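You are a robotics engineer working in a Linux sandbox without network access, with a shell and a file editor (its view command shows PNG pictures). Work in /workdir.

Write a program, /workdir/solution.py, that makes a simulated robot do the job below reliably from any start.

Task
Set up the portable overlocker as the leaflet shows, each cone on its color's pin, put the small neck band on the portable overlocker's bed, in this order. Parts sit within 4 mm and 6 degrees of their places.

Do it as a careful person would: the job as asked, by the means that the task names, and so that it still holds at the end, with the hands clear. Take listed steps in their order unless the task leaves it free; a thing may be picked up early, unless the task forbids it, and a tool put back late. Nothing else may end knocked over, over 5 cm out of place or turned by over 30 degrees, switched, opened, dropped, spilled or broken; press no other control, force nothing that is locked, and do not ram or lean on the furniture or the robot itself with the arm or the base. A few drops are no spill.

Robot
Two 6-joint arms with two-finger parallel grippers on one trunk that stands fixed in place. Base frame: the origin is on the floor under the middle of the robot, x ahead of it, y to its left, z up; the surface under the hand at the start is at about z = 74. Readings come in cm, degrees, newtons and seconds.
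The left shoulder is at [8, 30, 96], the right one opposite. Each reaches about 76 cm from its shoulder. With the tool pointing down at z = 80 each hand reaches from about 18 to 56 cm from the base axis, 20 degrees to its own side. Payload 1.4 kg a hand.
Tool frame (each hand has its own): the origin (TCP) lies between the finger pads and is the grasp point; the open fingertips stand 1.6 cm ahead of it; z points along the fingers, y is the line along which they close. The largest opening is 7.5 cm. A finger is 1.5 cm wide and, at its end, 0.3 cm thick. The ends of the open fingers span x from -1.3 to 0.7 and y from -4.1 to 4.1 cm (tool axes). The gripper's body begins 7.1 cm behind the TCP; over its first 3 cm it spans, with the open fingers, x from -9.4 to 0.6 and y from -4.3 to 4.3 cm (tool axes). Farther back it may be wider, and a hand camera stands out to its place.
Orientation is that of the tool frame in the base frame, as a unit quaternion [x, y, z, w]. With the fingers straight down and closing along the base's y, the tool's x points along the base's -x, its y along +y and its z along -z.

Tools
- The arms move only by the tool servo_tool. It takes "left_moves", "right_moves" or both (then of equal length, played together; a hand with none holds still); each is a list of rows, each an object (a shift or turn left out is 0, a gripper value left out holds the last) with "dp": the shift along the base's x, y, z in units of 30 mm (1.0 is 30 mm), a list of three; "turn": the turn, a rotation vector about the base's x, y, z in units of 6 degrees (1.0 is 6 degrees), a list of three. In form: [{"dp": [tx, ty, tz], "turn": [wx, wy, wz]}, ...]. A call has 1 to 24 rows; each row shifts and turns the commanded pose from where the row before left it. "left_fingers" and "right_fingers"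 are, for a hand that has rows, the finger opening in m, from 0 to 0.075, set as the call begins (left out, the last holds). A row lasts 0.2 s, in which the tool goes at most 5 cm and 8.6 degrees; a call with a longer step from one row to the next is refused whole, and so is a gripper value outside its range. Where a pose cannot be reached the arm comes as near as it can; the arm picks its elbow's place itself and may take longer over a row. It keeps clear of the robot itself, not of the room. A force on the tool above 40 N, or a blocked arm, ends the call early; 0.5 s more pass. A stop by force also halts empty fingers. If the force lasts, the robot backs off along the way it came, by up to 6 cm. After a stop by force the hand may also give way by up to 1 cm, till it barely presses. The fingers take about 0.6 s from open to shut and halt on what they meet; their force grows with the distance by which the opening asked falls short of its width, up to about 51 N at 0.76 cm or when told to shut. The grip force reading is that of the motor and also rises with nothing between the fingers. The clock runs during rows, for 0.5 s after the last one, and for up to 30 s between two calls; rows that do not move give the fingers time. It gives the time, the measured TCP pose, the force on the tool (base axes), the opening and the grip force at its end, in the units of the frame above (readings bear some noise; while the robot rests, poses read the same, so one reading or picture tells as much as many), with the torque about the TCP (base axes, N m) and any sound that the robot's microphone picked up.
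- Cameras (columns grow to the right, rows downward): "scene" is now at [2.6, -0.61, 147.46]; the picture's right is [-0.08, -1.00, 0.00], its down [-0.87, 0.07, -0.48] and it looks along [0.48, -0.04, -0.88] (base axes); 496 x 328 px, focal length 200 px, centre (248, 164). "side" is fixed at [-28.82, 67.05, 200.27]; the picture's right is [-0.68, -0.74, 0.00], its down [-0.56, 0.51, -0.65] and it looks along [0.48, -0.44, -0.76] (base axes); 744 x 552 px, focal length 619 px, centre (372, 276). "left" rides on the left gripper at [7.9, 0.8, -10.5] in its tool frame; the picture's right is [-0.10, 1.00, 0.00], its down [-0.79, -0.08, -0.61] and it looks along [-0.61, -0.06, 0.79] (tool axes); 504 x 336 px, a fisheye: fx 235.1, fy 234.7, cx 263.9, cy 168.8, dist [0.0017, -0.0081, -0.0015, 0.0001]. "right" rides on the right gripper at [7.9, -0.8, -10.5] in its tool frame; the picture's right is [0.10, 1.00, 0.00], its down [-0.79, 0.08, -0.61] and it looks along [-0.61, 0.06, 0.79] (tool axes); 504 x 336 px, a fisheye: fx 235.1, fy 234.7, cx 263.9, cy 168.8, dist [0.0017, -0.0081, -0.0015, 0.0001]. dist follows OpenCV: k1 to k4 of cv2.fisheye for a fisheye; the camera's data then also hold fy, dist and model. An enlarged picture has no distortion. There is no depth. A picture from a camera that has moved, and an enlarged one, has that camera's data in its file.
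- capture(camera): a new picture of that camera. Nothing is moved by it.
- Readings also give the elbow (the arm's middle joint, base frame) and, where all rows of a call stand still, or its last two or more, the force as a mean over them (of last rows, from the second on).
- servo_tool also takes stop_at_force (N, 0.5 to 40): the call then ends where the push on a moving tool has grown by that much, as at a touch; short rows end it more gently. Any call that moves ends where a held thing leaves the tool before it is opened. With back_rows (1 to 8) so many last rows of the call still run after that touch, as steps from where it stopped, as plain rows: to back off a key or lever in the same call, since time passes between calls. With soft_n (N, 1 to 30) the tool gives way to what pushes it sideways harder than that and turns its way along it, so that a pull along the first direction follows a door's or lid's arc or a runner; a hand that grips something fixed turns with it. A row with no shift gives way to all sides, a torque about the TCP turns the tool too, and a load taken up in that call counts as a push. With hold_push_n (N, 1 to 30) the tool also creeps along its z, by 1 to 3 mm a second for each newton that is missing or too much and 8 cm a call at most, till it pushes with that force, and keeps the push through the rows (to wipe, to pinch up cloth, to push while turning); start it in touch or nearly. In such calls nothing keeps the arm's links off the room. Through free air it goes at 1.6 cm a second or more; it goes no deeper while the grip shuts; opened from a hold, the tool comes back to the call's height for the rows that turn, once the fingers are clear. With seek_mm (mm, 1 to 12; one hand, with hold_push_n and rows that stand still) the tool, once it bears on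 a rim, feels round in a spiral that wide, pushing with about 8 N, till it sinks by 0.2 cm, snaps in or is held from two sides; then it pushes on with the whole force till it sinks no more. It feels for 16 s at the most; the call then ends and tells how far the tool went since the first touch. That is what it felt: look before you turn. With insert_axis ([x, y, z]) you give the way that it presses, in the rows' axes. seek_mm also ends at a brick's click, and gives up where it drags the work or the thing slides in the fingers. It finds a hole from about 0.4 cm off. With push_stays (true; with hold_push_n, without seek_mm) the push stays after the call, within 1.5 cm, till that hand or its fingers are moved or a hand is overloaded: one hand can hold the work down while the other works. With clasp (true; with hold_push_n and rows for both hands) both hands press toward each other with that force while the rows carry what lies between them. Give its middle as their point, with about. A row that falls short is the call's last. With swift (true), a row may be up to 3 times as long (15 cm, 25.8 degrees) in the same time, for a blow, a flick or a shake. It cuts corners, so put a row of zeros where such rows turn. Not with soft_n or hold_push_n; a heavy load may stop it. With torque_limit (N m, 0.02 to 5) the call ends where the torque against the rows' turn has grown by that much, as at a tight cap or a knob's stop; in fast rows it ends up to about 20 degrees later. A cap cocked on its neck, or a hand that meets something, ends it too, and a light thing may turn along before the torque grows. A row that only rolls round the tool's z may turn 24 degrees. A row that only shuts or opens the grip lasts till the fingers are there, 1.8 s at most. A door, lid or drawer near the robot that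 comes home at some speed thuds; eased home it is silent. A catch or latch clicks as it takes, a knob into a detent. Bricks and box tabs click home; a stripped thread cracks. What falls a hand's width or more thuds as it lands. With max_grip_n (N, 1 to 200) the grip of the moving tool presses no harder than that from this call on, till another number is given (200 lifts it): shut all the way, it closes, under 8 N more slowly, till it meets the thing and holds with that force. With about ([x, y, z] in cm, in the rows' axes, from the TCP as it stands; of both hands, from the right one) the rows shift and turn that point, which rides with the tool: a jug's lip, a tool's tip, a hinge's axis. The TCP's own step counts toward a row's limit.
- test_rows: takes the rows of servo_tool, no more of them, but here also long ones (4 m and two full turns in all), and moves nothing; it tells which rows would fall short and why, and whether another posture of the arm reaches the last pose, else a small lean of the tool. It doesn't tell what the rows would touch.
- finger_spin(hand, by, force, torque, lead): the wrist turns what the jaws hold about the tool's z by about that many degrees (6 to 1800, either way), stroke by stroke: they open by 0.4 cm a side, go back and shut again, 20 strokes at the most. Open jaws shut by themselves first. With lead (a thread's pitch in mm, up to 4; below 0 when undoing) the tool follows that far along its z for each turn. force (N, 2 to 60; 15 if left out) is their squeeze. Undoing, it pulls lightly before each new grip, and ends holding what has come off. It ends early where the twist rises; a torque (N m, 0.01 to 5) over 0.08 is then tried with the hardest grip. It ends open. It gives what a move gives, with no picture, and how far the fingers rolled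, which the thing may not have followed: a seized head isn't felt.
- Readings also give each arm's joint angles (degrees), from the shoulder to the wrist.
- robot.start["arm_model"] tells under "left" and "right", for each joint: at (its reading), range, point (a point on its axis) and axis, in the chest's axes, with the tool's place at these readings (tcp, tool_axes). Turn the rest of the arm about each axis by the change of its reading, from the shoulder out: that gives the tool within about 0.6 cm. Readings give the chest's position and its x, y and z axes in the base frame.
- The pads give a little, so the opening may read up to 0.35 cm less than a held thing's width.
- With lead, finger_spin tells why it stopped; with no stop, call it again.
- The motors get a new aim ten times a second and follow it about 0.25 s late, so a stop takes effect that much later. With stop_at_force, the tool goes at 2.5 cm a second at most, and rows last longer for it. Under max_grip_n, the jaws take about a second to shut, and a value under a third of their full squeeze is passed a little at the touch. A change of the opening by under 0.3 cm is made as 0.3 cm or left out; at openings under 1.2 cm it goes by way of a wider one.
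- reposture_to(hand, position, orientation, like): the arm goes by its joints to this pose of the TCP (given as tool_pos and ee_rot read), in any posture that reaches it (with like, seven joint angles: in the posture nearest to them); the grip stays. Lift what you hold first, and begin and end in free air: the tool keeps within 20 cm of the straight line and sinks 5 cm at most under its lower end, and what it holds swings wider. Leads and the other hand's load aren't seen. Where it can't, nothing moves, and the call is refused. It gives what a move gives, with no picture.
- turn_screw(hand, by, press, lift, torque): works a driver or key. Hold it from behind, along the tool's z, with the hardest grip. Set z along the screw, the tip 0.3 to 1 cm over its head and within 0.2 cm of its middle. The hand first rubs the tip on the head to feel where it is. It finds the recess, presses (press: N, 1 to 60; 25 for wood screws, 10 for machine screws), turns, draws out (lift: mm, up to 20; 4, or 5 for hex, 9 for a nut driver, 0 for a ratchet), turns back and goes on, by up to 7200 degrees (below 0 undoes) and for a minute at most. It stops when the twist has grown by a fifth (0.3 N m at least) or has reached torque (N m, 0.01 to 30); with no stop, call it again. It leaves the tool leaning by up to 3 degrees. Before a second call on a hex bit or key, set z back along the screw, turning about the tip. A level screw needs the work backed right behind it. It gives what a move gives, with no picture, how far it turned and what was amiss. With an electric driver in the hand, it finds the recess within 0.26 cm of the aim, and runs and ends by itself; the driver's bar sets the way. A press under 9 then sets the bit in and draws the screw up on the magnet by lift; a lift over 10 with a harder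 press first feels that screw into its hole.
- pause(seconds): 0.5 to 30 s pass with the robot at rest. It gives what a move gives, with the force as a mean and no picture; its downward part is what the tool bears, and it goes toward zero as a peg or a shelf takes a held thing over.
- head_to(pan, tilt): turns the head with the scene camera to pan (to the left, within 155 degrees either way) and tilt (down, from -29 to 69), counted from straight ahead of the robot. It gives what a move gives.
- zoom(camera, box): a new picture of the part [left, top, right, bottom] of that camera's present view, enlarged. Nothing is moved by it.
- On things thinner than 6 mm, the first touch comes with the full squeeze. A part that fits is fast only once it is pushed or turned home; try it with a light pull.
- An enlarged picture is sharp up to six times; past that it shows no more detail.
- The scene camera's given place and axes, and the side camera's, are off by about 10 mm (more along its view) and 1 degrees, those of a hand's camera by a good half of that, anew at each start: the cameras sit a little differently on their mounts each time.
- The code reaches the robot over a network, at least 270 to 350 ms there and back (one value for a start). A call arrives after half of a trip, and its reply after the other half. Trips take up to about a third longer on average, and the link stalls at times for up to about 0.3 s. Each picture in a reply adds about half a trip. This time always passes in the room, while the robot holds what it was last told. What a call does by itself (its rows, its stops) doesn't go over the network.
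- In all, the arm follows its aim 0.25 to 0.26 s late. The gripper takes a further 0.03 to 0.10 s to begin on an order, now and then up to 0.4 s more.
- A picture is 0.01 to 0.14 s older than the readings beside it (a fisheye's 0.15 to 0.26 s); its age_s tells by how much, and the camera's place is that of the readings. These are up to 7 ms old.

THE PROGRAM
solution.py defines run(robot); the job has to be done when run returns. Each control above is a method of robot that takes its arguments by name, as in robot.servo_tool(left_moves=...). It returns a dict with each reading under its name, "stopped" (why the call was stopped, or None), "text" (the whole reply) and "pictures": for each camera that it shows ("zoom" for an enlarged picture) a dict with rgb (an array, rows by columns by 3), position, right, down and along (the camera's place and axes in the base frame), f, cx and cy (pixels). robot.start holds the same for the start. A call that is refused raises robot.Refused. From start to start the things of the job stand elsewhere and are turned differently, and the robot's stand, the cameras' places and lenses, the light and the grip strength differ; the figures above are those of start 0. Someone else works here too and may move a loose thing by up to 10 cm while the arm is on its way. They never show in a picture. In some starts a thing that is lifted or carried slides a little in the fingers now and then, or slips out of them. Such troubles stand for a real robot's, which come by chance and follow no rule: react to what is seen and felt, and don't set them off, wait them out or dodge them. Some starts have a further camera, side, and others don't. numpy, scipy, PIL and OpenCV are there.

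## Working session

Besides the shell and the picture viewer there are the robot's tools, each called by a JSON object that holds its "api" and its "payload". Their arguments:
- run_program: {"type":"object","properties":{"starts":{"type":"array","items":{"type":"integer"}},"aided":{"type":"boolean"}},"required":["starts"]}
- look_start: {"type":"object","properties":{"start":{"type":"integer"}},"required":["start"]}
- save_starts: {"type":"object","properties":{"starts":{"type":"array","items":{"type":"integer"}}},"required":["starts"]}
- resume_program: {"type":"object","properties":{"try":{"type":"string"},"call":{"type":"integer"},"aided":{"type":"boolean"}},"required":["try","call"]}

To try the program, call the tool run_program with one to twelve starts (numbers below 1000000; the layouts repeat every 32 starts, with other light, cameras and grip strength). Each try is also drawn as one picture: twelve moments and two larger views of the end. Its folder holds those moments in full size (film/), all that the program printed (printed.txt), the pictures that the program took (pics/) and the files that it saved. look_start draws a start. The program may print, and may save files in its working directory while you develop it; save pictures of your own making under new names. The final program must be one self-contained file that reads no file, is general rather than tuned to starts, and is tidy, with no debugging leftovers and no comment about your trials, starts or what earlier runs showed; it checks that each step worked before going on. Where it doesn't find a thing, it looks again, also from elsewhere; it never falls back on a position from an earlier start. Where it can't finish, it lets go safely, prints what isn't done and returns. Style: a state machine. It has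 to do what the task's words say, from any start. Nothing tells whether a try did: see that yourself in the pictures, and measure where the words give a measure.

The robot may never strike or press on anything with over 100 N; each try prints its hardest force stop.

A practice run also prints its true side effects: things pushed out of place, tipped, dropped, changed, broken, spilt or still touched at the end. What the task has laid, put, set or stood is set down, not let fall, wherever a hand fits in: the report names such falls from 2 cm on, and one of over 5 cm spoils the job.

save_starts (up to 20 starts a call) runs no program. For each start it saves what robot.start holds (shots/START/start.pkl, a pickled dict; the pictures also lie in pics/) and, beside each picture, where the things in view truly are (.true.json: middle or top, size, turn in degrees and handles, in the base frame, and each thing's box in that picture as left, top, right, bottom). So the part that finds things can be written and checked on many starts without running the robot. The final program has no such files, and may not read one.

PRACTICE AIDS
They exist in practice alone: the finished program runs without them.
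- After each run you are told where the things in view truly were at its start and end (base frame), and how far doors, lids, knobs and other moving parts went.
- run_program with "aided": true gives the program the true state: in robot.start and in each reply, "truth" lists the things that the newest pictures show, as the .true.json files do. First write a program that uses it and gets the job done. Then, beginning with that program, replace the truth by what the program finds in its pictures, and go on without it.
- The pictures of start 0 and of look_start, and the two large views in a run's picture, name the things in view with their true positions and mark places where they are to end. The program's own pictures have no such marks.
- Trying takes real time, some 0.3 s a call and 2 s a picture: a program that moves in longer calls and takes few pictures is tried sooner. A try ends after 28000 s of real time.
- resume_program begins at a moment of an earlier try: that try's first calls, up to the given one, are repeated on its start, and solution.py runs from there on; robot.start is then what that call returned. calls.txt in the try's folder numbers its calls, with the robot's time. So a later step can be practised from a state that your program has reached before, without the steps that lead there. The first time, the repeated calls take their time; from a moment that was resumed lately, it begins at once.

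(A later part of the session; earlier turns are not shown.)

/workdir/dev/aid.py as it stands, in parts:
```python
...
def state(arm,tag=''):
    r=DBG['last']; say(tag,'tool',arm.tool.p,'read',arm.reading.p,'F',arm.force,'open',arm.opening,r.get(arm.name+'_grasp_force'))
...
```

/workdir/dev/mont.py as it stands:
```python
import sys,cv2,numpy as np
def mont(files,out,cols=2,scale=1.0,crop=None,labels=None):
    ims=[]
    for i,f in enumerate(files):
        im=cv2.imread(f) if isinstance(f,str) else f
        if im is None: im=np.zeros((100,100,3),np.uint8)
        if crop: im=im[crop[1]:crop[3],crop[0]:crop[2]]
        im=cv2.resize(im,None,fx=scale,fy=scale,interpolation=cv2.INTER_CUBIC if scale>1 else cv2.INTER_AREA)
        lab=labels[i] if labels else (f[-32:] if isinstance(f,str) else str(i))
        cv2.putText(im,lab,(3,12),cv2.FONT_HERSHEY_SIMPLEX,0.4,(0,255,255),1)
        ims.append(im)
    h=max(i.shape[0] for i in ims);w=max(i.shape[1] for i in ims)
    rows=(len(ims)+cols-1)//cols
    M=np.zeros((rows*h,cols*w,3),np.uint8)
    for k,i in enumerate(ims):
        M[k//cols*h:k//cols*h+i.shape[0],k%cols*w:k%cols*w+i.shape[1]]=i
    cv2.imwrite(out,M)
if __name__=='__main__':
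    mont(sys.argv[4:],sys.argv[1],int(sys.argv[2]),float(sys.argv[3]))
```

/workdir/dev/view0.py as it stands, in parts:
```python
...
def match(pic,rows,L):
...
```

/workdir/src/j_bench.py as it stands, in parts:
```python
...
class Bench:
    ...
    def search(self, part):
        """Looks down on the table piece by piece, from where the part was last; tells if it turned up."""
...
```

```bash
cd /workdir && dev/sm 035 | cut -c1-420
```

```text
## 035_start32 all done real 624s, cpu 89s, 532 calls, 596 MB 
[93] == PLAN trim catcher 2.0 right w0.25 [ 51.51 -34.33 74.14] 0.2(t10 h4) 0.2(t10 h-30) via [ 28.48 -49.81 74. ] 150/0 
## 035_start53 all done real 603s, cpu 79s, 549 calls, 596 MB 
[109] == PLAN trim catcher 2.0 right w0.25 [ 56.27 -39.07 74.38] 0.3(t20 h-3) 0.3(t20 h-30) via [ 35.31 -50.54 74. ] 150/0 
## 035_start54 all done real 759s, cpu 115s, 670 calls, 593 MB 
[106] == PLAN trim catcher 2.4 right w0.25 [ 44.08 -10.04 74.34] 0.3(t10 h-3) 0.4(t10 h90) via [ 24.88 -27.55 74. ] 90/0 
[247] !! SETBACK the trim catcher does not go in
## 035_start58 all done real 595s, cpu 76s, 535 calls, 593 MB 
[189] STOPPED stopped in row 1 (left hand): the held thing left the tool
[189] MISS joints [-11.49 -3.66 91.07 74.97 -0.23 -4.96] path [[-4, 7, 142, 13, -1, -6], [-4, -13, 137, 39, -1, -6], [-4, -25, 114
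[189] !! SETBACK the left arm did not arrive
## 035_start59 all done real 598s, cpu 86s, 510 calls, 599 MB 
[412] == PLAN thread tree 3.1 right w1.4 [ 59.23 -47.77 74.82] 0.2(t50 h3) 0.2(t50 h30) via [27. -8. 82.8] 30/0 air 
```

{"api": "run_program", "payload": {"starts": [60,61,62,63,50], "aided": true}}

```text
start 60: the program ran to its end; ended at 983 s after 592 calls; force stops 0; side effects: none; picture: runs/036_start60/film.png
truly, at the start (base frame, cm): cone holder middle [22.6, 38.7, 76.5], turned 90.0 degrees; thread cone middle [60.8, 35.0, 76.3], turned 83.0 degrees; cone holder middle [22.5, 30.1, 76.5], turned 90.0 degrees; thread cone middle [37.6, 38.9, 80.4], turned 90.0 degrees; cone holder middle [28.9, 42.8, 76.4], turned -86.0 degrees; thread cone middle [47.7, 39.9, 80.4], turned -130.0 degrees; cone holder middle [29.5, 30.1, 76.5], turned 90.0 degrees; thread cone middle [37.5, 29.9, 80.4], turned 90.0 degrees; thread tree middle [49.0, -35.2, 89.0], turned 2.0 degrees; bed extension middle [48.6, -20.2, 78.4], turned -88.0 degrees; trim catcher middle [48.9, -28.4, 76.8], turned 2.0 degrees; small neck band middle [26.5, -24.3, 74.2], its own corners [[23.0, -32.2, 74.1], [29.6, -32.3, 74.1], [29.9, -32.2, 74.2], [23.3, -32.2, 74.3]], 55% lying open; portable overlocker's bed top [26.7, 1.7, 83.5], turned 0.0 degrees; fittings board middle [48.8, -27.4, 76.0], turned -88.0 degrees; grey cardigan middle [49.5, 55.9, 76.8], its own corners (two of the hem, then the upper outer ends) [[50.3, 63.3, 74.3], [56.5, 48.0, 74.3], [49.4, 50.4, 74.5], [43.8, 56.1, 74.2]], the middle of its top edge [55.3, 58.6, 74.2], 16% lying open; orange shorts middle [47.5, -49.5, 78.2], its own corners (two of the hem, then the upper outer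 ends) [[42.7, -46.7, 74.1], [46.1, -55.1, 74.1], [51.3, -51.9, 74.4], [51.2, -47.0, 74.1]], the middle of its top edge [54.9, -47.5, 74.2], 19% lying open
truly, at the end (base frame, cm): cone holder middle [32.6, 18.7, 79.2], turned 9.0 degrees; thread cone middle [25.6, 18.5, 83.5], turned 0.0 degrees; cone holder middle [25.5, 18.7, 79.2], turned 101.0 degrees; thread cone middle [32.7, 18.7, 83.5], turned 54.0 degrees; cone holder middle [42.9, 18.7, 79.2], turned -152.0 degrees; thread cone middle [42.9, 18.7, 83.5], turned -151.0 degrees; cone holder middle [50.0, 18.7, 79.2], turned 91.0 degrees; thread cone middle [50.0, 18.6, 83.5], turned 74.0 degrees; thread tree middle [37.7, 18.2, 91.7], turned 0.0 degrees; bed extension middle [24.5, 1.7, 79.8], turned 0.0 degrees; trim catcher middle [47.4, -11.0, 77.2], turned 180.0 degrees; small neck band middle [24.8, 1.6, 83.9], its own corners [[22.3, -6.5, 83.6], [28.9, -5.9, 83.6], [28.5, -6.0, 83.8], [21.9, -6.4, 83.7]], 54% lying open; portable overlocker's bed top [26.7, 1.7, 83.5], turned 0.0 degrees
all done
real 615s, cpu 90s, 592 calls, 604 MB

start 61: the program ran to its end; ended at 838 s after 473 calls; force stops 0; side effects: none; picture: runs/036_start61/film.png
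truly, at the start (base frame, cm): cone holder middle [32.5, 37.8, 76.5], turned 90.0 degrees; thread cone middle [56.5, 29.0, 80.4], turned 90.0 degrees; cone holder middle [32.5, 29.2, 76.5], turned 90.0 degrees; thread cone middle [47.5, 38.0, 80.4], turned 90.0 degrees; cone holder middle [36.2, 46.9, 75.7], turned -145.0 degrees; thread cone middle [66.3, 36.9, 79.6], turned -130.0 degrees; cone holder middle [39.5, 29.2, 76.5], turned 90.0 degrees; thread cone middle [47.5, 29.0, 80.4], turned 90.0 degrees; thread tree middle [56.4, -35.4, 89.0], turned -6.0 degrees; bed extension middle [57.9, -20.5, 78.4], turned -96.0 degrees; trim catcher middle [57.1, -28.6, 76.8], turned -6.0 degrees; small neck band middle [36.5, -24.3, 74.2], its own corners [[33.0, -32.2, 74.1], [39.6, -32.3, 74.1], [39.9, -32.2, 74.2], [33.3, -32.2, 74.3]], 55% lying open; portable overlocker's bed top [36.7, 1.7, 83.5], turned 0.0 degrees; fittings board middle [57.2, -27.7, 76.0], turned -96.0 degrees; orange shorts middle [57.5, -49.5, 78.2], its own corners (two of the hem, then the upper outer ends) [[52.7, -46.7, 74.1], [56.1, -55.1, 74.1], [61.3, -51.9, 74.4], [61.2, -47.0, 74.1]], the middle of its top edge [64.9, -47.5, 74.2], 19% lying open; cone board middle [45.0, 33.5, 75.1], turned -90.0 degrees
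truly, at the end (base frame, cm): cone holder middle [42.6, 18.7, 79.2], turned 51.0 degrees; thread cone middle [35.7, 18.6, 83.5], turned 69.0 degrees; cone holder middle [35.6, 18.7, 79.2], turned 70.0 degrees; thread cone middle [42.6, 18.6, 83.5], turned 58.0 degrees; cone holder middle [53.0, 18.7, 79.2], turned -178.0 degrees; thread cone middle [53.1, 18.7, 83.5], turned -154.0 degrees; cone holder middle [60.0, 18.7, 79.2], turned 91.0 degrees; thread cone middle [60.1, 18.6, 83.5], turned 80.0 degrees; thread tree middle [47.7, 18.7, 91.7], turned 0.0 degrees; bed extension middle [34.6, 1.8, 79.8], turned 0.0 degrees; trim catcher middle [57.4, -10.9, 77.2], turned 0.0 degrees; small neck band middle [36.9, 1.6, 84.2], its own corners [[34.9, -6.6, 83.6], [41.3, -5.1, 83.6], [40.7, -5.8, 83.7], [34.1, -6.5, 83.7]], 53% lying open; portable overlocker's bed top [36.7, 1.7, 83.5], turned 0.0 degrees
all done
real 520s, cpu 74s, 473 calls, 605 MB

start 62: the program ran to its end; ended at 963 s after 548 calls; force stops 0; side effects: none; picture: runs/036_start62/film.png
truly, at the start (base frame, cm): cone holder middle [27.5, 32.8, 76.5], turned 90.0 degrees; thread cone middle [51.1, 31.2, 80.4], turned -120.0 degrees; cone holder middle [27.5, 24.2, 76.5], turned 90.0 degrees; thread cone middle [42.5, 33.0, 80.4], turned 90.0 degrees; cone holder middle [34.1, 41.9, 75.7], turned -151.0 degrees; thread cone middle [60.0, 34.7, 79.6], turned -59.0 degrees; cone holder middle [34.5, 24.2, 76.5], turned 90.0 degrees; thread cone middle [42.5, 24.0, 80.4], turned 90.0 degrees; thread tree middle [51.5, -42.3, 89.0], turned 1.0 degrees; bed extension middle [51.2, -27.3, 78.4], turned -89.0 degrees; trim catcher middle [51.3, -35.5, 76.8], turned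 1.0 degrees; small neck band middle [31.5, -29.3, 74.2], its own corners [[28.0, -37.2, 74.1], [34.6, -37.3, 74.1], [34.9, -37.2, 74.2], [28.3, -37.2, 74.3]], 55% lying open; portable overlocker's bed top [31.7, -3.3, 83.5], turned 0.0 degrees; cone board middle [40.0, 28.5, 75.1], turned -90.0 degrees; fittings board middle [51.3, -34.5, 76.0], turned -89.0 degrees; grey cardigan middle [54.5, 50.9, 76.8], its own corners (two of the hem, then the upper outer ends) [[55.3, 58.3, 74.3], [61.5, 43.0, 74.3], [54.4, 45.4, 74.5], [48.8, 51.1, 74.2]], the middle of its top edge [60.3, 53.6, 74.2], 16% lying open
truly, at the end (base frame, cm): cone holder middle [30.5, 13.7, 79.2], turned 54.0 degrees; thread cone middle [30.6, 13.7, 83.5], turned -154.0 degrees; cone holder middle [37.5, 13.6, 79.2], turned 81.0 degrees; thread cone middle [37.5, 13.7, 83.5], turned 50.0 degrees; cone holder middle [47.9, 13.7, 79.2], turned -178.0 degrees; thread cone middle [48.1, 13.7, 83.5], turned -89.0 degrees; cone holder middle [55.0, 13.7, 79.2], turned 82.0 degrees; thread cone middle [55.0, 13.6, 83.5], turned 82.0 degrees; thread tree middle [42.7, 14.0, 91.7], turned 0.0 degrees; bed extension middle [29.5, -3.3, 79.8], turned 0.0 degrees; trim catcher middle [52.4, -16.1, 77.2], turned 0.0 degrees; small neck band middle [32.9, -3.5, 84.2], its own corners [[29.3, -10.9, 83.6], [35.9, -10.8, 83.6], [35.1, -11.5, 83.7], [28.6, -10.7, 83.7]], 54% lying open; portable overlocker's bed top [31.7, -3.3, 83.5], turned 0.0 degrees
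all done
real 578s, cpu 86s, 548 calls, 596 MB

start 63: the program ran to its end; ended at 961 s after 581 calls; force stops 0; side effects: none; picture: runs/036_start63/film.png
truly, at the start (base frame, cm): cone holder middle [32.6, 28.0, 76.5], turned 90.0 degrees; thread cone middle [60.1, 19.0, 80.4], turned -146.0 degrees; cone holder middle [32.6, 19.4, 76.5], turned 90.0 degrees; thread cone middle [49.2, 30.3, 80.4], turned 104.0 degrees; cone holder middle [39.6, 28.0, 76.5], turned 90.0 degrees; thread cone middle [56.6, 28.1, 80.4], turned 90.0 degrees; cone holder middle [39.6, 19.4, 76.5], turned 90.0 degrees; thread cone middle [47.6, 19.1, 80.4], turned 90.0 degrees; thread tree middle [56.4, -47.2, 89.0], turned -5.0 degrees; bed extension middle [58.7, -32.6, 78.4], turned -95.0 degrees; trim catcher middle [56.9, -40.5, 76.8], turned -5.0 degrees; small neck band middle [36.5, -34.3, 74.2], its own corners [[33.0, -42.2, 74.1], [39.6, -42.3, 74.1], [39.9, -42.2, 74.2], [33.3, -42.2, 74.3]], 55% lying open; portable overlocker's bed top [36.7, -8.3, 83.5], turned 0.0 degrees; cone board middle [45.1, 23.6, 75.1], turned -90.0 degrees; grey cardigan middle [59.5, 45.9, 76.8], its own corners (two of the hem, then the upper outer ends) [[60.3, 53.3, 74.3], [66.5, 38.0, 74.3], [59.4, 40.4, 74.5], [53.8, 46.1, 74.2]], the middle of its top edge [65.3, 48.6, 74.2], 16% lying open; orange shorts middle [57.5, -59.5, 78.2], its own corners (two of the hem, then the upper outer ends) [[52.7, -56.7, 74.1], [56.1, -65.1, 74.1], [61.3, -61.9, 74.4], [61.2, -57.0, 74.1]], the middle of its top edge [64.9, -57.5, 74.2], 19% lying open
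truly, at the end (base frame, cm): cone holder middle [42.5, 8.6, 79.2], turned 69.0 degrees; thread cone middle [35.6, 8.5, 83.5], turned 176.0 degrees; cone holder middle [35.6, 8.7, 79.2], turned 89.0 degrees; thread cone middle [42.7, 8.5, 83.5], turned 69.0 degrees; cone holder middle [60.0, 8.7, 79.2], turned 69.0 degrees; thread cone middle [52.9, 8.7, 83.5], turned 69.0 degrees; cone holder middle [52.9, 8.6, 79.2], turned 75.0 degrees; thread cone middle [60.1, 8.6, 83.5], turned 89.0 degrees; thread tree middle [47.7, 9.0, 91.7], turned 0.0 degrees; bed extension middle [34.5, -8.3, 79.8], turned 0.0 degrees; trim catcher middle [57.4, -21.0, 77.2], turned 0.0 degrees; small neck band middle [37.3, -8.1, 84.0], its own corners [[39.1, -0.2, 83.6], [32.6, -1.2, 83.6], [32.4, -1.4, 83.7], [38.8, 0.2, 83.6]], 53% lying open; portable overlocker's bed top [36.7, -8.3, 83.5], turned 0.0 degrees
setback: the yellow cone did not come up
all done
real 606s, cpu 90s, 581 calls, 601 MB

start 50: the program ran to its end; ended at 914 s after 544 calls; force stops 0; side effects: none; picture: runs/036_start50/film.png
truly, at the start (base frame, cm): cone holder middle [32.5, 27.8, 76.5], turned 90.0 degrees; thread cone middle [66.5, 21.8, 79.6], turned 111.0 degrees; cone holder middle [32.5, 19.2, 76.5], turned 90.0 degrees; thread cone middle [47.5, 28.0, 80.4], turned 90.0 degrees; cone holder middle [46.9, 36.0, 75.7], turned -3.0 degrees; thread cone middle [54.7, 29.6, 80.4], turned 97.0 degrees; cone holder middle [39.5, 19.2, 76.5], turned 90.0 degrees; thread cone middle [47.5, 19.0, 80.4], turned 90.0 degrees; thread tree middle [58.9, -44.6, 89.0], turned -1.0 degrees; bed extension middle [59.0, -29.7, 78.4], turned -91.0 degrees; trim catcher middle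 [58.9, -37.9, 76.8], turned -1.0 degrees; small neck band middle [36.5, -34.3, 74.2], its own corners [[33.0, -42.2, 74.1], [39.6, -42.3, 74.1], [39.9, -42.2, 74.2], [33.3, -42.2, 74.3]], 55% lying open; portable overlocker's bed top [36.7, -8.3, 83.5], turned 0.0 degrees; cone board middle [45.0, 23.5, 75.1], turned -90.0 degrees; grey cardigan middle [59.5, 45.9, 76.8], its own corners (two of the hem, then the upper outer ends) [[60.3, 53.3, 74.3], [66.5, 38.0, 74.3], [59.4, 40.4, 74.5], [53.8, 46.1, 74.2]], the middle of its top edge [65.3, 48.6, 74.2], 16% lying open; orange shorts middle [57.5, -59.5, 78.2], its own corners (two of the hem, then the upper outer ends) [[52.7, -56.7, 74.1], [56.1, -65.1, 74.1], [61.3, -61.9, 74.4], [61.2, -57.0, 74.1]], the middle of its top edge [64.9, -57.5, 74.2], 19% lying open
truly, at the end (base frame, cm): cone holder middle [42.5, 8.7, 79.2], turned 69.0 degrees; thread cone middle [35.6, 8.6, 83.5], turned 77.0 degrees; cone holder middle [35.5, 8.7, 79.2], turned 85.0 degrees; thread cone middle [42.6, 8.6, 83.5], turned 65.0 degrees; cone holder middle [59.9, 8.7, 79.2], turned 27.0 degrees; thread cone middle [53.1, 8.5, 83.5], turned 72.0 degrees; cone holder middle [52.9, 8.7, 79.2], turned 75.0 degrees; thread cone middle [59.9, 8.6, 83.5], turned 81.0 degrees; thread tree middle [47.7, 8.7, 91.7], turned 0.0 degrees; bed extension middle [34.5, -8.4, 79.8], turned 0.0 degrees; trim catcher middle [57.4, -20.9, 77.2], turned 0.0 degrees; small neck band middle [35.5, -8.2, 84.1], its own corners [[37.4, -0.2, 83.5], [33.6, -2.2, 83.6], [30.4, -1.6, 84.3], [36.6, 0.2, 84.0]], 53% lying open; portable overlocker's bed top [36.7, -8.3, 83.5], turned 0.0 degrees
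all done
real 574s, cpu 86s, 544 calls, 605 MB
```

```bash
cd /workdir && dev/sm 036 | cut -c1-200; grep -n -B8 -A6 "did not come up" runs/036_start63/log.txt | cut -c1-200; dev/lg 035_start54 mount learn | awk -F'[][|]' '$2>125 && $2<300' | cut -c1-150 | head -70
```

```text
## 036_start50 all done real 574s, cpu 86s, 544 calls, 605 MB 
[95] == PLAN trim catcher 2.0 right w0.25 [ 57.45 -38.65 74.37] 0.3(t20 h-0) 0.3(t20 h-30) via [ 34.73 -51.01 74. ] 150/0 
## 036_start60 all done real 615s, cpu 90s, 592 calls, 604 MB 
[428] == PLAN yellow cone 5.4 left w5.3 [56.29 35.01 77.25] 0.2(t14 h-8) 0.3(t17 h3) via [24.04 53.89 76.98] 60/96 
## 036_start61 all done real 520s, cpu 74s, 473 calls, 605 MB 
## 036_start62 all done real 578s, cpu 86s, 548 calls, 596 MB 
[100] == PLAN trim catcher 2.0 right w0.25 [ 53.27 -34.12 74.29] 0.3(t10 h1) 0.3(t10 h-30) via [ 34.81 -52.03 74. ] 150/0 
## 036_start63 all done real 606s, cpu 90s, 581 calls, 601 MB 
[105] == PLAN trim catcher 2.0 right w0.25 [ 55.66 -39.68 74.38] 0.3(t10 h-5) 0.3(t10 h-30) via [ 35.32 -56.9 74. ] 150/0 
[446] STOPPED stopped in row 4 (left hand): the held thing left the tool
[447] !! SETBACK the yellow cone did not come up
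188-[438|722|440] survey M [46.5   9.81 74.  ] -0.5 lost [] heaps 3
189-[438|722|441] == PLAN yellow cone 0.3 left w4.5 [59.23 20.09 74.5 ] 0.2(t20 h-11) 0.2(t20 h-41) final  
190-[438|722|441] == APPROACH yellow cone
191-[441|733|444] refit yellow cone q0.76 at [12.47 10.29  0.7 ] t0.5 y-0.0 d0.28/0.4 err [ 0.12 -0.02 -0.05] true tilt 0 yaw -146.0
192-[441|733|444] == GRASP yellow cone
193-[443|736|445] refit yellow cone q0.66 at [12.43 10.3   0.78] t0.3 y-0.0 d0.09/0.2 err [0.06 0.   0.03] true tilt 0 yaw -146.0
194-[445|741|447] grip 4.47 of 4.5
195-[446|743|447] STOPPED stopped in row 4 (left hand): the held thing left the tool; the commanded pose is now the measured one
196:[447|744|448] !! SETBACK the yellow cone did not come up
197-[447|744|448] == RECOVER yellow cone
198-[456|750|453] survey M [46.5   9.81 74.  ] -0.5 lost [] heaps 3
199-[456|750|453] == PLAN yellow cone 0.3 left w4.5 [57.7  19.66 76.42] 0.2(t32 h-8) 0.2(t30 h-41) final  
200-[456|750|453] == APPROACH yellow cone
201-[461|763|457] refit yellow cone q0.78 at [12.15 10.4   0.93] t0.6 y0.0 d1.87/1.5 err [-0.21  0.01  0.18] true tilt 0 yaw -152.0
202-[461|763|458] == PLAN yellow cone 0.3 left w4.5 [58.74 20.1  74.93] 0.2(t31 h-10) 0.2(t30 h-41) final  
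[129|255|158] lower F3 from [-0.01 -0.06 2.03] h 0.01 [-0.09 -0.02] [1. -0. 5.]
[139|264|166] survey M [35.92 38.91 74. ] 0.0 lost [] heaps 3
[139|264|168] == PLAN trim catcher 0.7 left w0.25 [25.3 -27.55 73.51] 0.3(t30 h-90) 0.4(t30 h0) final 
[145|284|174] refit trim catcher q0.83 at [-11.19 -66.65 0.33] t0.8 y89.6 d1.00/0.6 err [-0.38 -0.32 0.33] T 0 yaw 90.0
[147|287|175] refit trim catcher q0.74 at [-11.17 -66.57 0.44] t1.2 y89.7 d0.14/0.5 err [-0.35 -0.23 0.44] T 0 yaw 90.0
[149|292|176] grip 0.23 of 0.25
[155|296|180] refit trim catcher q0.86 at [-11.31 -66.47 3.38] t1.1 y90.1 d0.10/0.5 err [-0.39 -0.24 0.58] T 0 yaw 90.0
[158|305|185] refit trim catcher q0.71 at [9.72 -29.63 4.15] t0.6 y179.3 d0.07/0.5 err [0.13 0.05 0.15] T 1 yaw 179.0
[160|305|188] refit trim catcher q0.61 at [9.47 -29.72 4.3 ] t1.0 y179.5 d0.30/0.5 err [-0.21 -0.05 0.3 ] T 1 yaw 179.0
[165|311|191] refit trim catcher q0.60 at [9.69 -29.72 3.37] t0.5 y179.7 d0.04/0.7 err [-0.12 -0.03 0.37] T 0 yaw 180.0
[169|324|197] lower F3 from [0.06 -0.02 1.51] h 1.09 [0.62 -0.16] [-2. 2. 5.]
[172|325|200] refit trim catcher q0.57 at [9.84 -29.7 3.31] t1.4 y179.7 d0.14/1.4 err [-0.07 -0.05 0.41] T 1 yaw -180.0
[175|328|203] refit trim catcher q0.60 at [9.74 -29.8 3.52] t0.9 y-179.9 d0.08/1.0 err [-0.06 -0.07 0.42] T 2 yaw -179.0
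[180|342|209] lower F3 from [-0.06 -0.01 1.38] h 1.16 [0.41 -0. ] [-3. 2. 4.]
[183|343|211] refit trim catcher q0.60 at [9.84 -29.57 3.54] t0.8 y180.0 d0.14/0.9 err [-0.08 -0.17 0.43] T 1 yaw -179.0
[186|346|214] refit trim catcher q0.66 at [9.68 -29.72 3.47] t0.2 y179.8 d0.02/0.3 err [-0.13 -0.12 0.47] T 1 yaw -179.0
[191|360|220] lower F3 from [-0.04 -0.04 1.48] h 1.27 [0.3 -0.07] [-1. 1. 6.]
[194|361|223] refit trim catcher q0.64 at [9.6 -29.55 3.27] t0.5 y-179.7 d0.06/0.5 err [-0.12 -0.15 0.37] T 1 yaw -179.0
[197|364|226] refit trim catcher q0.60 at [9.81 -29.8 3.77] t0.8 y179.9 d0.06/0.6 err [-0.11 -0.18 0.47] T 1 yaw -179.0
[202|375|231] lower F3 from [0.02 0.16 1.49] h 1.40 [0.03 0.18] [-3. 0. 5.]
[205|376|234] refit trim catcher q0.68 at [9.58 -29.65 3.51] t1.0 y-179.9 d0.09/0.9 err [-0.2 -0.18 0.51] T 2 yaw -179.0
[208|378|236] refit trim catcher q0.65 at [9.6 -29.55 3.33] t1.3 y-179.4 d0.13/1.2 err [-0.16 -0.07 0.33] T 2 yaw -179.0
[212|391|243] lower F3 from [0.19 -0.09 1.62] h 1.02 [0.81 -0.19] [-4. 2. 5.]
[215|392|245] refit trim catcher q0.66 at [10.22 -29.73 3.54] t1.9 y179.4 d0.11/1.3 err [-0.15 -0.14 0.44] T 0 yaw -180.0
[218|395|248] refit trim catcher q0.63 at [9.77 -29.95 3.6 ] t1.3 y-179.6 d0.10/1.4 err [-0.09 -0.03 0.3 ] T 1 yaw -179.0
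[223|408|255] lower F3 from [0. -0.12 1.3 ] h 1.00 [0.61 -0.3 ] [-2. 1. 6.]
[226|409|259] refit trim catcher q0.60 at [10.15 -29.59 3.21] t1.1 y179.9 d0.32/0.5 err [0.11 -0. 0.21] T 1 yaw -180.0
[229|412|262] refit trim catcher q0.62 at [9.36 -29.78 3.54] t0.5 y-179.8 d0.20/0.5 err [-0.12 0.01 0.24] T 1 yaw -180.0
[234|426|270] lower F3 from [-0.22 -0.14 1.4 ] h 1.07 [-0.11 -0.2 ] [-2. 1. 5.]
[237|427|274] refit trim catcher q0.62 at [9.41 -30.02 3.54] t0.3 y179.7 d0.09/0.2 err [-0.09 -0.01 0.24] T 1 yaw 180.0
[240|430|277] refit trim catcher q0.63 at [10. -30.03 3.81] t0.3 y179.7 d0.03/0.2 err [-0.1 -0.02 0.31] T 1 yaw -180.0
[246|445|286] lower F3 from [0.4 0.16 1.3 ] h 1.05 [1. -0.05] [-0. -0. 5.]
[247|446|287] !! SETBACK the trim catcher does not go in
[247|446|287] == RECOVER trim catcher
[256|453|297] survey M [35.92 38.91 74. ] 0.0 lost [] heaps 3
[256|453|298] == PLAN trim catcher 1.2 left w0.25 [32.35 31.76 128.09] None 1.2(t29 h0) final 
[258|464|303] refit trim catcher q0.71 at [9.93 -29.62 3.95] t0.8 y178.9 d0.26/0.7 err [0.12 0. 0.15] T 0 yaw 180.0
[260|464|306] refit trim catcher q0.71 at [9.92 -29.59 3.93] t0.4 y179.1 d0.04/0.5 err [0.12 0.02 0.13] T 0 yaw 180.0
[265|469|312] refit trim catcher q0.57 at [9.74 -29.56 3.31] t0.2 y-179.9 d0.02/0.1 err [0.04 0.03 0.11] T 1 yaw -180.0
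[269|480|319] lower F3 from [-0.02 0.09 1.38] h 0.05 [0.12 0.13] [-3. 2. 5.]
[273|483|323] refit trim catcher q0.91 at [9.74 -29.82 1.21] t0.8 y-179.7 d0.24/1.2 err [0.05 -0.09 0.01] T 0 yaw -179.0
[281|490|332] survey M [35.92 38.91 74. ] 0.0 lost [] heaps 3
[281|490|333] == PLAN holder 0.5 left w3.3 [27.75 49.52 74.62] 0.2(t20 h-0) 0.3(t20 h0) final 
[284|502|338] refit holder q0.98 at [-8.24 10.51 0.78] t0.3 y-0.0 d0.20/0.3 err [-0.03 0.01 -0.02] T 0 yaw 90.0
[286|505|341] refit holder q0.96 at [-8.23 10.51 0.79] t0.2 y0.0 d0.02/0.2 err [-0.03 0.02 -0.01] T 0 yaw 90.0
[288|510|343] grip 3.27 of 3.3
[290|512|345] refit holder q0.83 at [-8.2 10.55 3.67] t0.3 y0.0 d0.07/0.1 err [-0.09 0.06 -0.03] T 0 yaw 90.0
[292|517|350] refit holder q0.74 at [12.15 -0.27 13.05] t0.4 y-0.3 d0.04/0.4 err [-0.04 0.04 -0.05] T 0 yaw 89.0
[296|521|352] refit holder q0.76 at [12.11 -0.1 12.07] t0.1 y-0.0 d0.04/0.1 err [0.01 0. -0.03] T 0 yaw 90.0
[299|528|357] lower F3 from [0.05 0.06 7.85] h 5.05 [0. 0.06] [0. 0. 2.]
```

```bash
cd /workdir && python - <<'EOF'
import glob,re
n=0
for f in sorted(glob.glob('runs/*/log.txt')):
    L=open(f).read().split('\n'); state=None; tg=0; n+=1
    for l in L:
        m=re.match(r'\[(\d+)\|(\d+)\|',l)
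        if not m: continue
        if '] == ' in l: state=l.split('== ')[1][:30]
        if '] grip ' in l: tg=int(m[2])
        if 'left the tool' in l or 'slipped out' in l or 'not in the hand' in l or 'turned in the hand' in l: print(f[5:16],m[1],state,int(m[2])-tg,'s',l.split('] ')[1][:60])
        d=re.search(r'refit .* d([\d.]+)/([\d.]+)',l)
        if d and state and state.split()[0] in('CARRY','SEAT') and (float(d[1])>0.7 or float(d[2])>5) and 'extension' not in l: print('   slide?',f[5:16],m[1],state,int(m[2])-tg,d[0][-10:])
print(n)
EOF
grep -A14 "left the tool" runs/035_start58/log.txt | cut -c1-170
```

```text
   slide? 030_start1/ 453 SEAT thread tree 72  d1.74/6.3
   slide? 030_start1/ 490 SEAT thread tree 126  d0.94/4.4
   slide? 030_start10 162 SEAT cone holder 13 d0.46/34.7
   slide? 030_start10 216 SEAT cone holder 15 d0.41/30.4
   slide? 030_start10 218 SEAT cone holder 21  d0.34/8.4
   slide? 030_start10 273 SEAT cone holder 15 d0.17/10.5
030_start11 264 GRASP cone holder 2 s STOPPED stopped in row 4 (left hand): the held thing left th
030_start13 55 CARRY bed extension 4 s STOPPED stopped in row 1 (right hand): the held thing left t
030_start13 55 CARRY bed extension 4 s MISS joints [ 3.61 34.49 88.31 38.68 -1.86 -4.34
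   slide? 030_start13 442 SEAT thread tree 18  d0.80/2.2
030_start4/ 405 RECOVER thread tree 20 s STOPPED stopped in row 9 (right hand): the held thing left t
030_start4/ 405 RECOVER thread tree 20 s MISS joints [  2.24  -7.63  65.83  25.32  -9.02 -18.45
030_start5/ 465 RECOVER thread tree 16 s STOPPED stopped in row 3 (right hand): the held thing left t
030_start5/ 465 RECOVER thread tree 16 s MISS joints [ -8.71   4.71  62.52  -2.39 -13.22 -16.26
   slide? 033_start17 212 SEAT trim catcher 132 d0.58/15.1
033_start20 73 GRASP bed extension 2 s STOPPED stopped in row 4 (right hand): the held thing left t
   slide? 033_start20 569 SEAT thread tree 20  d0.97/3.9
033_start22 110 CARRY bed extension 8 s STOPPED stopped in row 1 (right hand): the held thing left t
033_start22 110 CARRY bed extension 8 s MISS joints [38.27 37.83 84.45 33.68 17.33 36.1 
   slide? 033_start23 479 SEAT thread tree 32  d0.99/3.4
033_start25 376 GRASP green cone 3 s STOPPED stopped in row 4 (left hand): the held thing left th
034_start17 72 CARRY bed extension 7 s STOPPED stopped in row 13 (right hand): the held thing left 
034_start17 72 CARRY bed extension 7 s MISS joints [31.3  -2.8  84.64 77.53  5.42 17.81
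034_start17 81 CARRY bed extension 21 s !! SETBACK the bed extension has slipped out
   slide? 035_start54 599 SEAT thread tree 26  d0.71/1.3
035_start58 189 CARRY cone holder 8 s STOPPED stopped in row 1 (left hand): the held thing left th
035_start58 189 CARRY cone holder 8 s MISS joints [-11.49  -3.66  91.07  74.97  -0.23  -4.96
   slide? 036_start61 421 SEAT thread tree 17  d0.71/2.1
036_start63 446 GRASP yellow cone 2 s STOPPED stopped in row 4 (left hand): the held thing left th
44
[189|326|195] STOPPED stopped in row 1 (left hand): the held thing left the tool; the commanded pose is now the measured one
[189|326|195] MISS joints [-11.49  -3.66  91.07  74.97  -0.23  -4.96] path [[-4, 7, 142, 13, -1, -6], [-4, -13, 137, 39, -1, -6], [-4, -25, 114, 74, -1, -6], [-24, 32, 53
[189|326|195] !! SETBACK the left arm did not arrive
[189|326|195] == RECOVER cone holder
[197|329|201] survey M [48.89  8.47 74.  ] -0.3 lost [] heaps 3
[197|329|202] == PLAN cone holder 0.7 left w3.3 [34.23 24.47 74.51] 0.3(t30 h-40) 0.3(t30 h-20) final  
[197|329|202] == APPROACH cone holder
[200|342|205] refit cone holder q0.94 at [-14.82  15.93   0.73] t0.3 y0.0 d0.24/0.2 err [-0.02  0.02 -0.07] true tilt 0 yaw 81.0
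[200|342|205] == GRASP cone holder
[202|345|206] refit cone holder q0.96 at [-14.82  15.95   0.77] t0.3 y-0.0 d0.05/0.5 err [-0.03  0.05 -0.03] true tilt 0 yaw 81.0
[204|350|208] grip 3.25 of 3.3
[208|354|210] refit cone holder q0.84 at [-14.8   16.02   3.64] t0.2 y-0.0 d0.08/0.2 err [-0.    0.13  0.04] true tilt 0 yaw 81.0
[208|354|210] == CARRY cone holder
[210|360|213] refit cone holder q0.81 at [ 5.06  0.04 13.12] t0.5 y19.5 d0.07/0.6 err [-0.03  0.04  0.02] true tilt 0 yaw 100.0
[210|360|213] == SEAT cone holder
[214|363|215] refit cone holder q0.78 at [ 5.11  0.01 12.08] t0.1 y19.4 d0.05/0.1 err [ 0.01  0.01 -0.02] true tilt 0 yaw 100.0
```

```bash
cd /workdir/runs/034_start17 && ls | tr '\n' ' ' | cut -c1-900; python ../../dev/mont.py /workdir/tmp/a.png 2 0.62 o0092_extension0.jpg o0110_extension0.jpg o0128_extension0.jpg o0133_extension0.jpg
```

```text
calls.txt film film.png fits.pkl log.txt o0016_survey.jpg o0021_cal.jpg o0023_cal.jpg o0027_cal.jpg o0031_cal.jpg o0035_cal.jpg o0039_cal.jpg o0045_cal.jpg o0049_cal.jpg o0053_cal.jpg o0055_cal.jpg o0057_cal.jpg o0061_cal.jpg o0065_extension0.jpg o0067_extension0.jpg o0071_extension0.jpg o0080_survey.jpg o0089_survey.jpg o0092_extension0.jpg o0095_extension0.jpg o0107_survey.jpg o0110_extension0.jpg o0113_extension0.jpg o0125_survey.jpg o0128_extension0.jpg o0133_extension0.jpg o0138_extension0.jpg pics printed.txt snap107.pkl snap125.pkl snap128.pkl snap62.pkl snap80.pkl snap89.pkl solution.py 
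```

View /workdir/tmp/a.png

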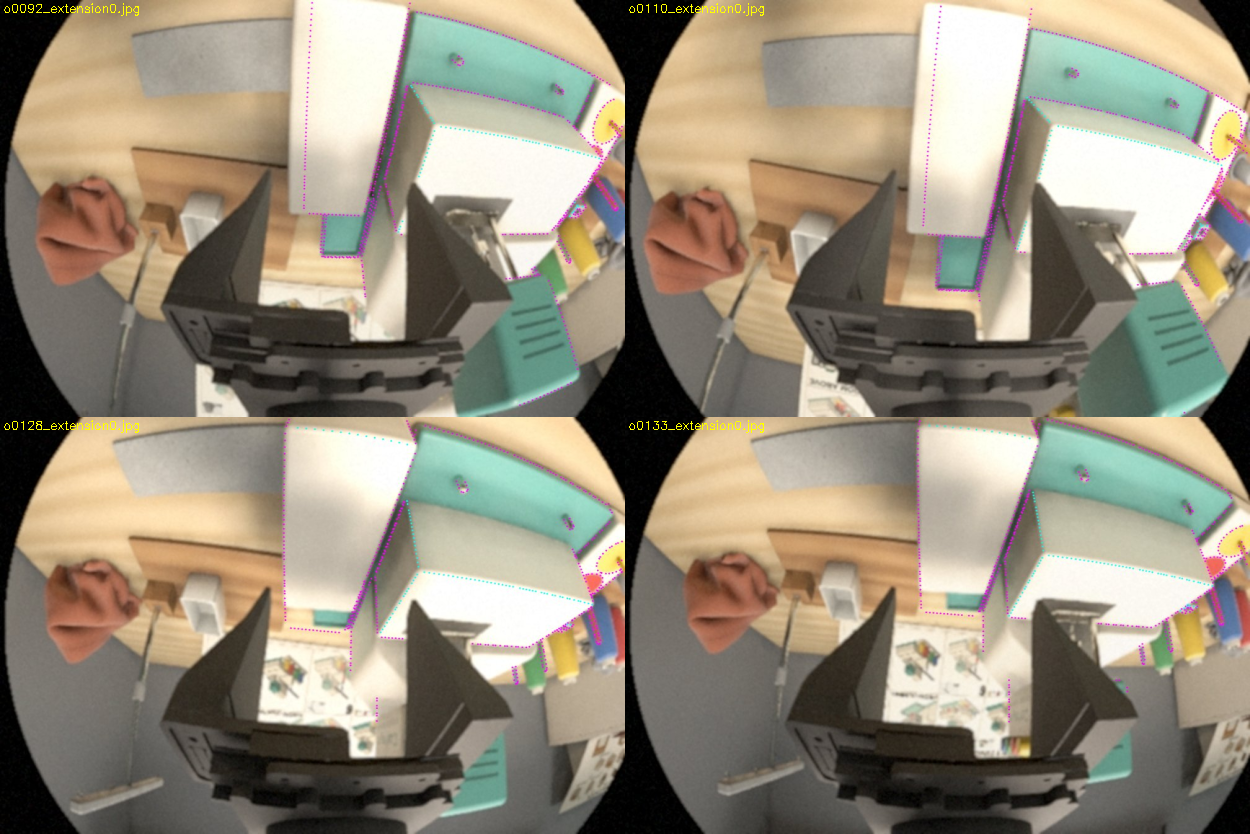

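```bash
cd /workdir && sed -n 1,148p src/i_robot.py; cat dev/build.py; cat dev/x_ext.py
```

```text
# --------------------------------------------------------------------------- driving the robot

STILL = {'dp': [0, 0, 0]}
MAX_ROWS = 24
GUARD = 25  # N; a force that the joints' friction does not feign
CREEP = 0.04  # cm a row for each newton of push
PANORAMA_SCALE = 3


class Setback(Exception):
    """A step did not work as planned."""


def row_of(twist):
    return {'dp': [float(v) / 3 for v in twist[:3]], 'turn': [float(v) / 6 for v in twist[3:]]}


def exposed_like(whole, tile):
    """The pixels of an enlarged picture, made as bright as they are in the whole one."""
    rgb, scale = np.asarray(tile['rgb'], np.float32), tile['f'] / whole.f[0]
    warp = np.c_[scale * np.eye(2), np.array([tile['cx'], tile['cy']]) - 0.5 - scale * whole.c]
    model = cv2.warpAffine(whole.image, warp, rgb.shape[1::-1], borderMode=cv2.BORDER_REPLICATE)
    wanted, present = (cv2.GaussianBlur(image.mean(2), (0, 0), 25) + 1 for image in (model, rgb))
    return np.clip(rgb * (wanted / present)[..., None], 0, 255).astype(np.uint8)


class Arm(Reach):
    """An arm with its gripper and camera."""

    def __init__(self, rig, name, side):
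        super().__init__(side)
        self.rig, self.name, self.joints = rig, name, None
        self.note(rig.robot.start)
        self.mount = self.given_mount = self.reading.inv() @ Picture(rig.robot.start['pictures'][name]).given
        self.white, self.calibrated = None, False
        self.exit = None  # the pose to which the hand draws back from close quarters

    def note(self, reply):
        """Takes over the readings; what was learnt of the last posture fades as the arm leaves it."""
        turn = Rotation.from_quat(reply[self.name + '_ee_rot']).as_matrix()
        self.reading = Pose(reply[self.name + '_tool_pos'], turn)
        self.opening, self.force = reply[self.name + '_opening'], np.array(reply[self.name + '_force'])
        before, self.joints = self.joints, joints_for(self.side, self.reading.p, self.reading.R)[0][0]
        if before is not None and norm(self.joints - before) > 0.15:
            fading = np.ones(len(self.errors))
            fading[-6:] = 0.97 * np.exp(-norm(self.joints - before) / 30)
            self.errors = self.errors * fading
            self.doubt = self.doubt * np.outer(fading, fading) + np.diag(1 - fading ** 2)

    @property
    def modes(self):
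        return Posture(self.side, self.joints).error_modes()[0]

    @property
    def tool(self):
        return self.reading.moved(self.modes @ self.errors)

    def bodies(self):
        """The hand, and the links with the camera, where they are now."""
        centres, radii = self.balls(self.joints, self.opening)
        chosen = np.r_[:len(LINK_RADII), -5:0]
        return [Body(hand_shapes(round(self.opening, 1)), self.tool), Body([Balls(centres[0, chosen], radii[chosen])])]

    def send(self, rows, opening=None, **options):
        if opening is not None:
            options[self.name + '_fingers'] = float(np.clip(opening, 0, MAX_OPENING)) / 100
        return self.rig.call('servo_tool', **{self.name + '_moves': rows}, **options)

    def fingers(self, opening, **options):
        return self.send([STILL] * 3, opening, **options)

    def follow(self, path, speed):
        """Runs along joint waypoints at about speed cm a row, slower at ends and bends; tells if the hand arrived."""
        fine = np.vstack([a + np.outer(np.arange(50) / 50, b - a) for a, b in zip(path, path[1:])] + [path[-1]])
        posture = Posture(self.side, fine)
        turns = np.linalg.norm(spin_of(posture.R[1:] @ posture.R[:-1].transpose(0, 2, 1)), axis=1)
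        shifts, bending = np.linalg.norm(np.diff(posture.p, axis=0), axis=1), np.abs(np.diff(fine[:, :3], axis=0)).max(1)
        steps = np.max([shifts, turns / 2, bending / 1.8], axis=0) / speed
        done = np.cumsum(steps) - steps / 2
        legs = np.diff(posture.p[::50], axis=0)
        bends = [done[50 * k] for k in range(1, len(legs)) if angle_between(legs[k - 1], legs[k]) > 40]
        steps = steps / np.clip(np.sqrt(np.abs(done[:, None] - [0, *bends, steps.sum()]).min(1) / 1.5), 0.35, 1)
        clock = np.r_[0, np.cumsum(steps)]
        ticks = np.linspace(0, clock[-1], int(clock[-1]) + 2)[1:]
        posture = Posture(self.side, np.array([np.interp(ticks, clock, column) for column in fine.T]).T)
        poses = [Pose(p, R) for p, R in zip(posture.p, posture.R)]
        for batch in np.array_split(np.arange(len(poses)), -(-len(poses) // MAX_ROWS)):
            stops = [self.reading] + [poses[k] for k in batch]
            reply = self.send([row_of(a.twist_to(b)) for a, b in zip(stops, stops[1:])])
            miss = self.reading.twist_to(stops[-1])
            if reply['stopped'] or norm(miss[:3]) > 1.5 or norm(miss[3:]) > 4:
                return False
        return True

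    def posture_for(self, target):
        """The joint readings at which the true tool is at the target."""
        joints, room = self.joints_to(target.p[None], target.R[None])
        if room[0] < -2:
            raise Setback('out of reach of the %s arm' % self.name)
        return joints[0]

    def twist_to(self, target):
        """The change of the reading that brings the true tool to the target."""
        posture = Posture(self.side, self.posture_for(target))
        return self.reading.twist_to(Pose(posture.p[0], posture.R[0]))

    def glide(self, target, speed=1.5, **options):
        """Goes straight to the target at speed cm a row."""
        twist = self.twist_to(target)
        count = min(int(max(norm(twist[:3]), norm(twist[3:]) / 2.5) / speed) + 1, MAX_ROWS)
        return self.send([row_of(twist / count)] * count, **options)

    def settle(self, target):
        """Glides to the target, and again while the hand lies off; tells if it got there."""
        for _ in range(3):
            if self.glide(target, stop_at_force=GUARD)['stopped']:
                return False
            if norm(self.tool.p - target.p) < 0.2:
                break
        return norm(self.tool.p - target.p) < 0.7

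    def creep(self, depth, push):
        """Sinks till the hand bears on something with this push, or by about depth."""
        floor, sunk = self.tool.p[2] - depth, np.inf
        while sunk > 0.1 and self.tool.p[2] > floor:
            before = self.tool.p[2]
            count = int(np.clip((before - floor) / (CREEP * push), 6, MAX_ROWS))
            self.send([STILL] * count, hold_push_n=push, insert_axis=[0, 0, -1])
            sunk = before - self.tool.p[2]

    def picture(self):
        """A picture of the hand's camera, taken when the arm has come to rest."""
        place = self.reading(self.given_mount.p)
        for _ in range(4):
            picture = Picture(self.rig.call('capture', camera=self.name)['pictures'][self.name], self.white)
            if norm(picture.given.p - place) < 0.08:
                break
            place = picture.given.p
            self.rig.call('pause', seconds=0.5)
        picture.blockers = [self.bodies()[0], *self.rig.other(self).bodies()]
        self.place(picture)
        return picture

    def close_up(self, picture, point, half):
        """An enlargement round a point of the picture that was just taken."""
        centre = np.clip(picture.project(point), half, np.array(picture.free.shape[::-1]) - half)
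import glob,sys,base64,pickle
s=''.join(open(f).read() for f in sorted(glob.glob('/workdir/src/[a-z]_*.py')))
for f in sys.argv[1:]:
    if '@' in f:
        run,call=f.split('@'); d=glob.glob(f'/workdir/runs/{run}*')[0]
        st=pickle.load(open('/workdir/shots/0/start.pkl','rb')); st={k:v for k,v in st.items() if k.startswith(('left','right','pictures'))}
        st['pictures']={k:{**v,'rgb':v['rgb'][:40,:40].copy()} for k,v in st['pictures'].items() if k in('left','right')}
        s+=f'\nRESUME=({call},{base64.b64encode(open(f"{d}/snap{call}.pkl","rb").read())})\nRESUME_START=pickle.loads(base64.b64decode({base64.b64encode(pickle.dumps(st))}))\n'
    else: s+='\n\n'+open('/workdir/dev/'+f+'.py').read()
open('/workdir/solution.py','w').write(s); compile(s,'solution.py','exec'); print(s.count('\n'),'lines',len(s)//1000,'kB')
# first insertion of the extension is aimed wrongly; stop after the catcher
_ins=Hands.insert; _once=[1]
def ins(self,part,step,goal):
    if _once and step.drop: _once.pop(); goal=goal@Pose((0.6,0,0))
    _ins(self,part,step,goal)
Hands.insert=ins
_lf=leaflet
_chk=Job.check
def chk(self):
    r=_chk(self); return State.END if self.step.name=='trim catcher' else r
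Job.check=chk
```

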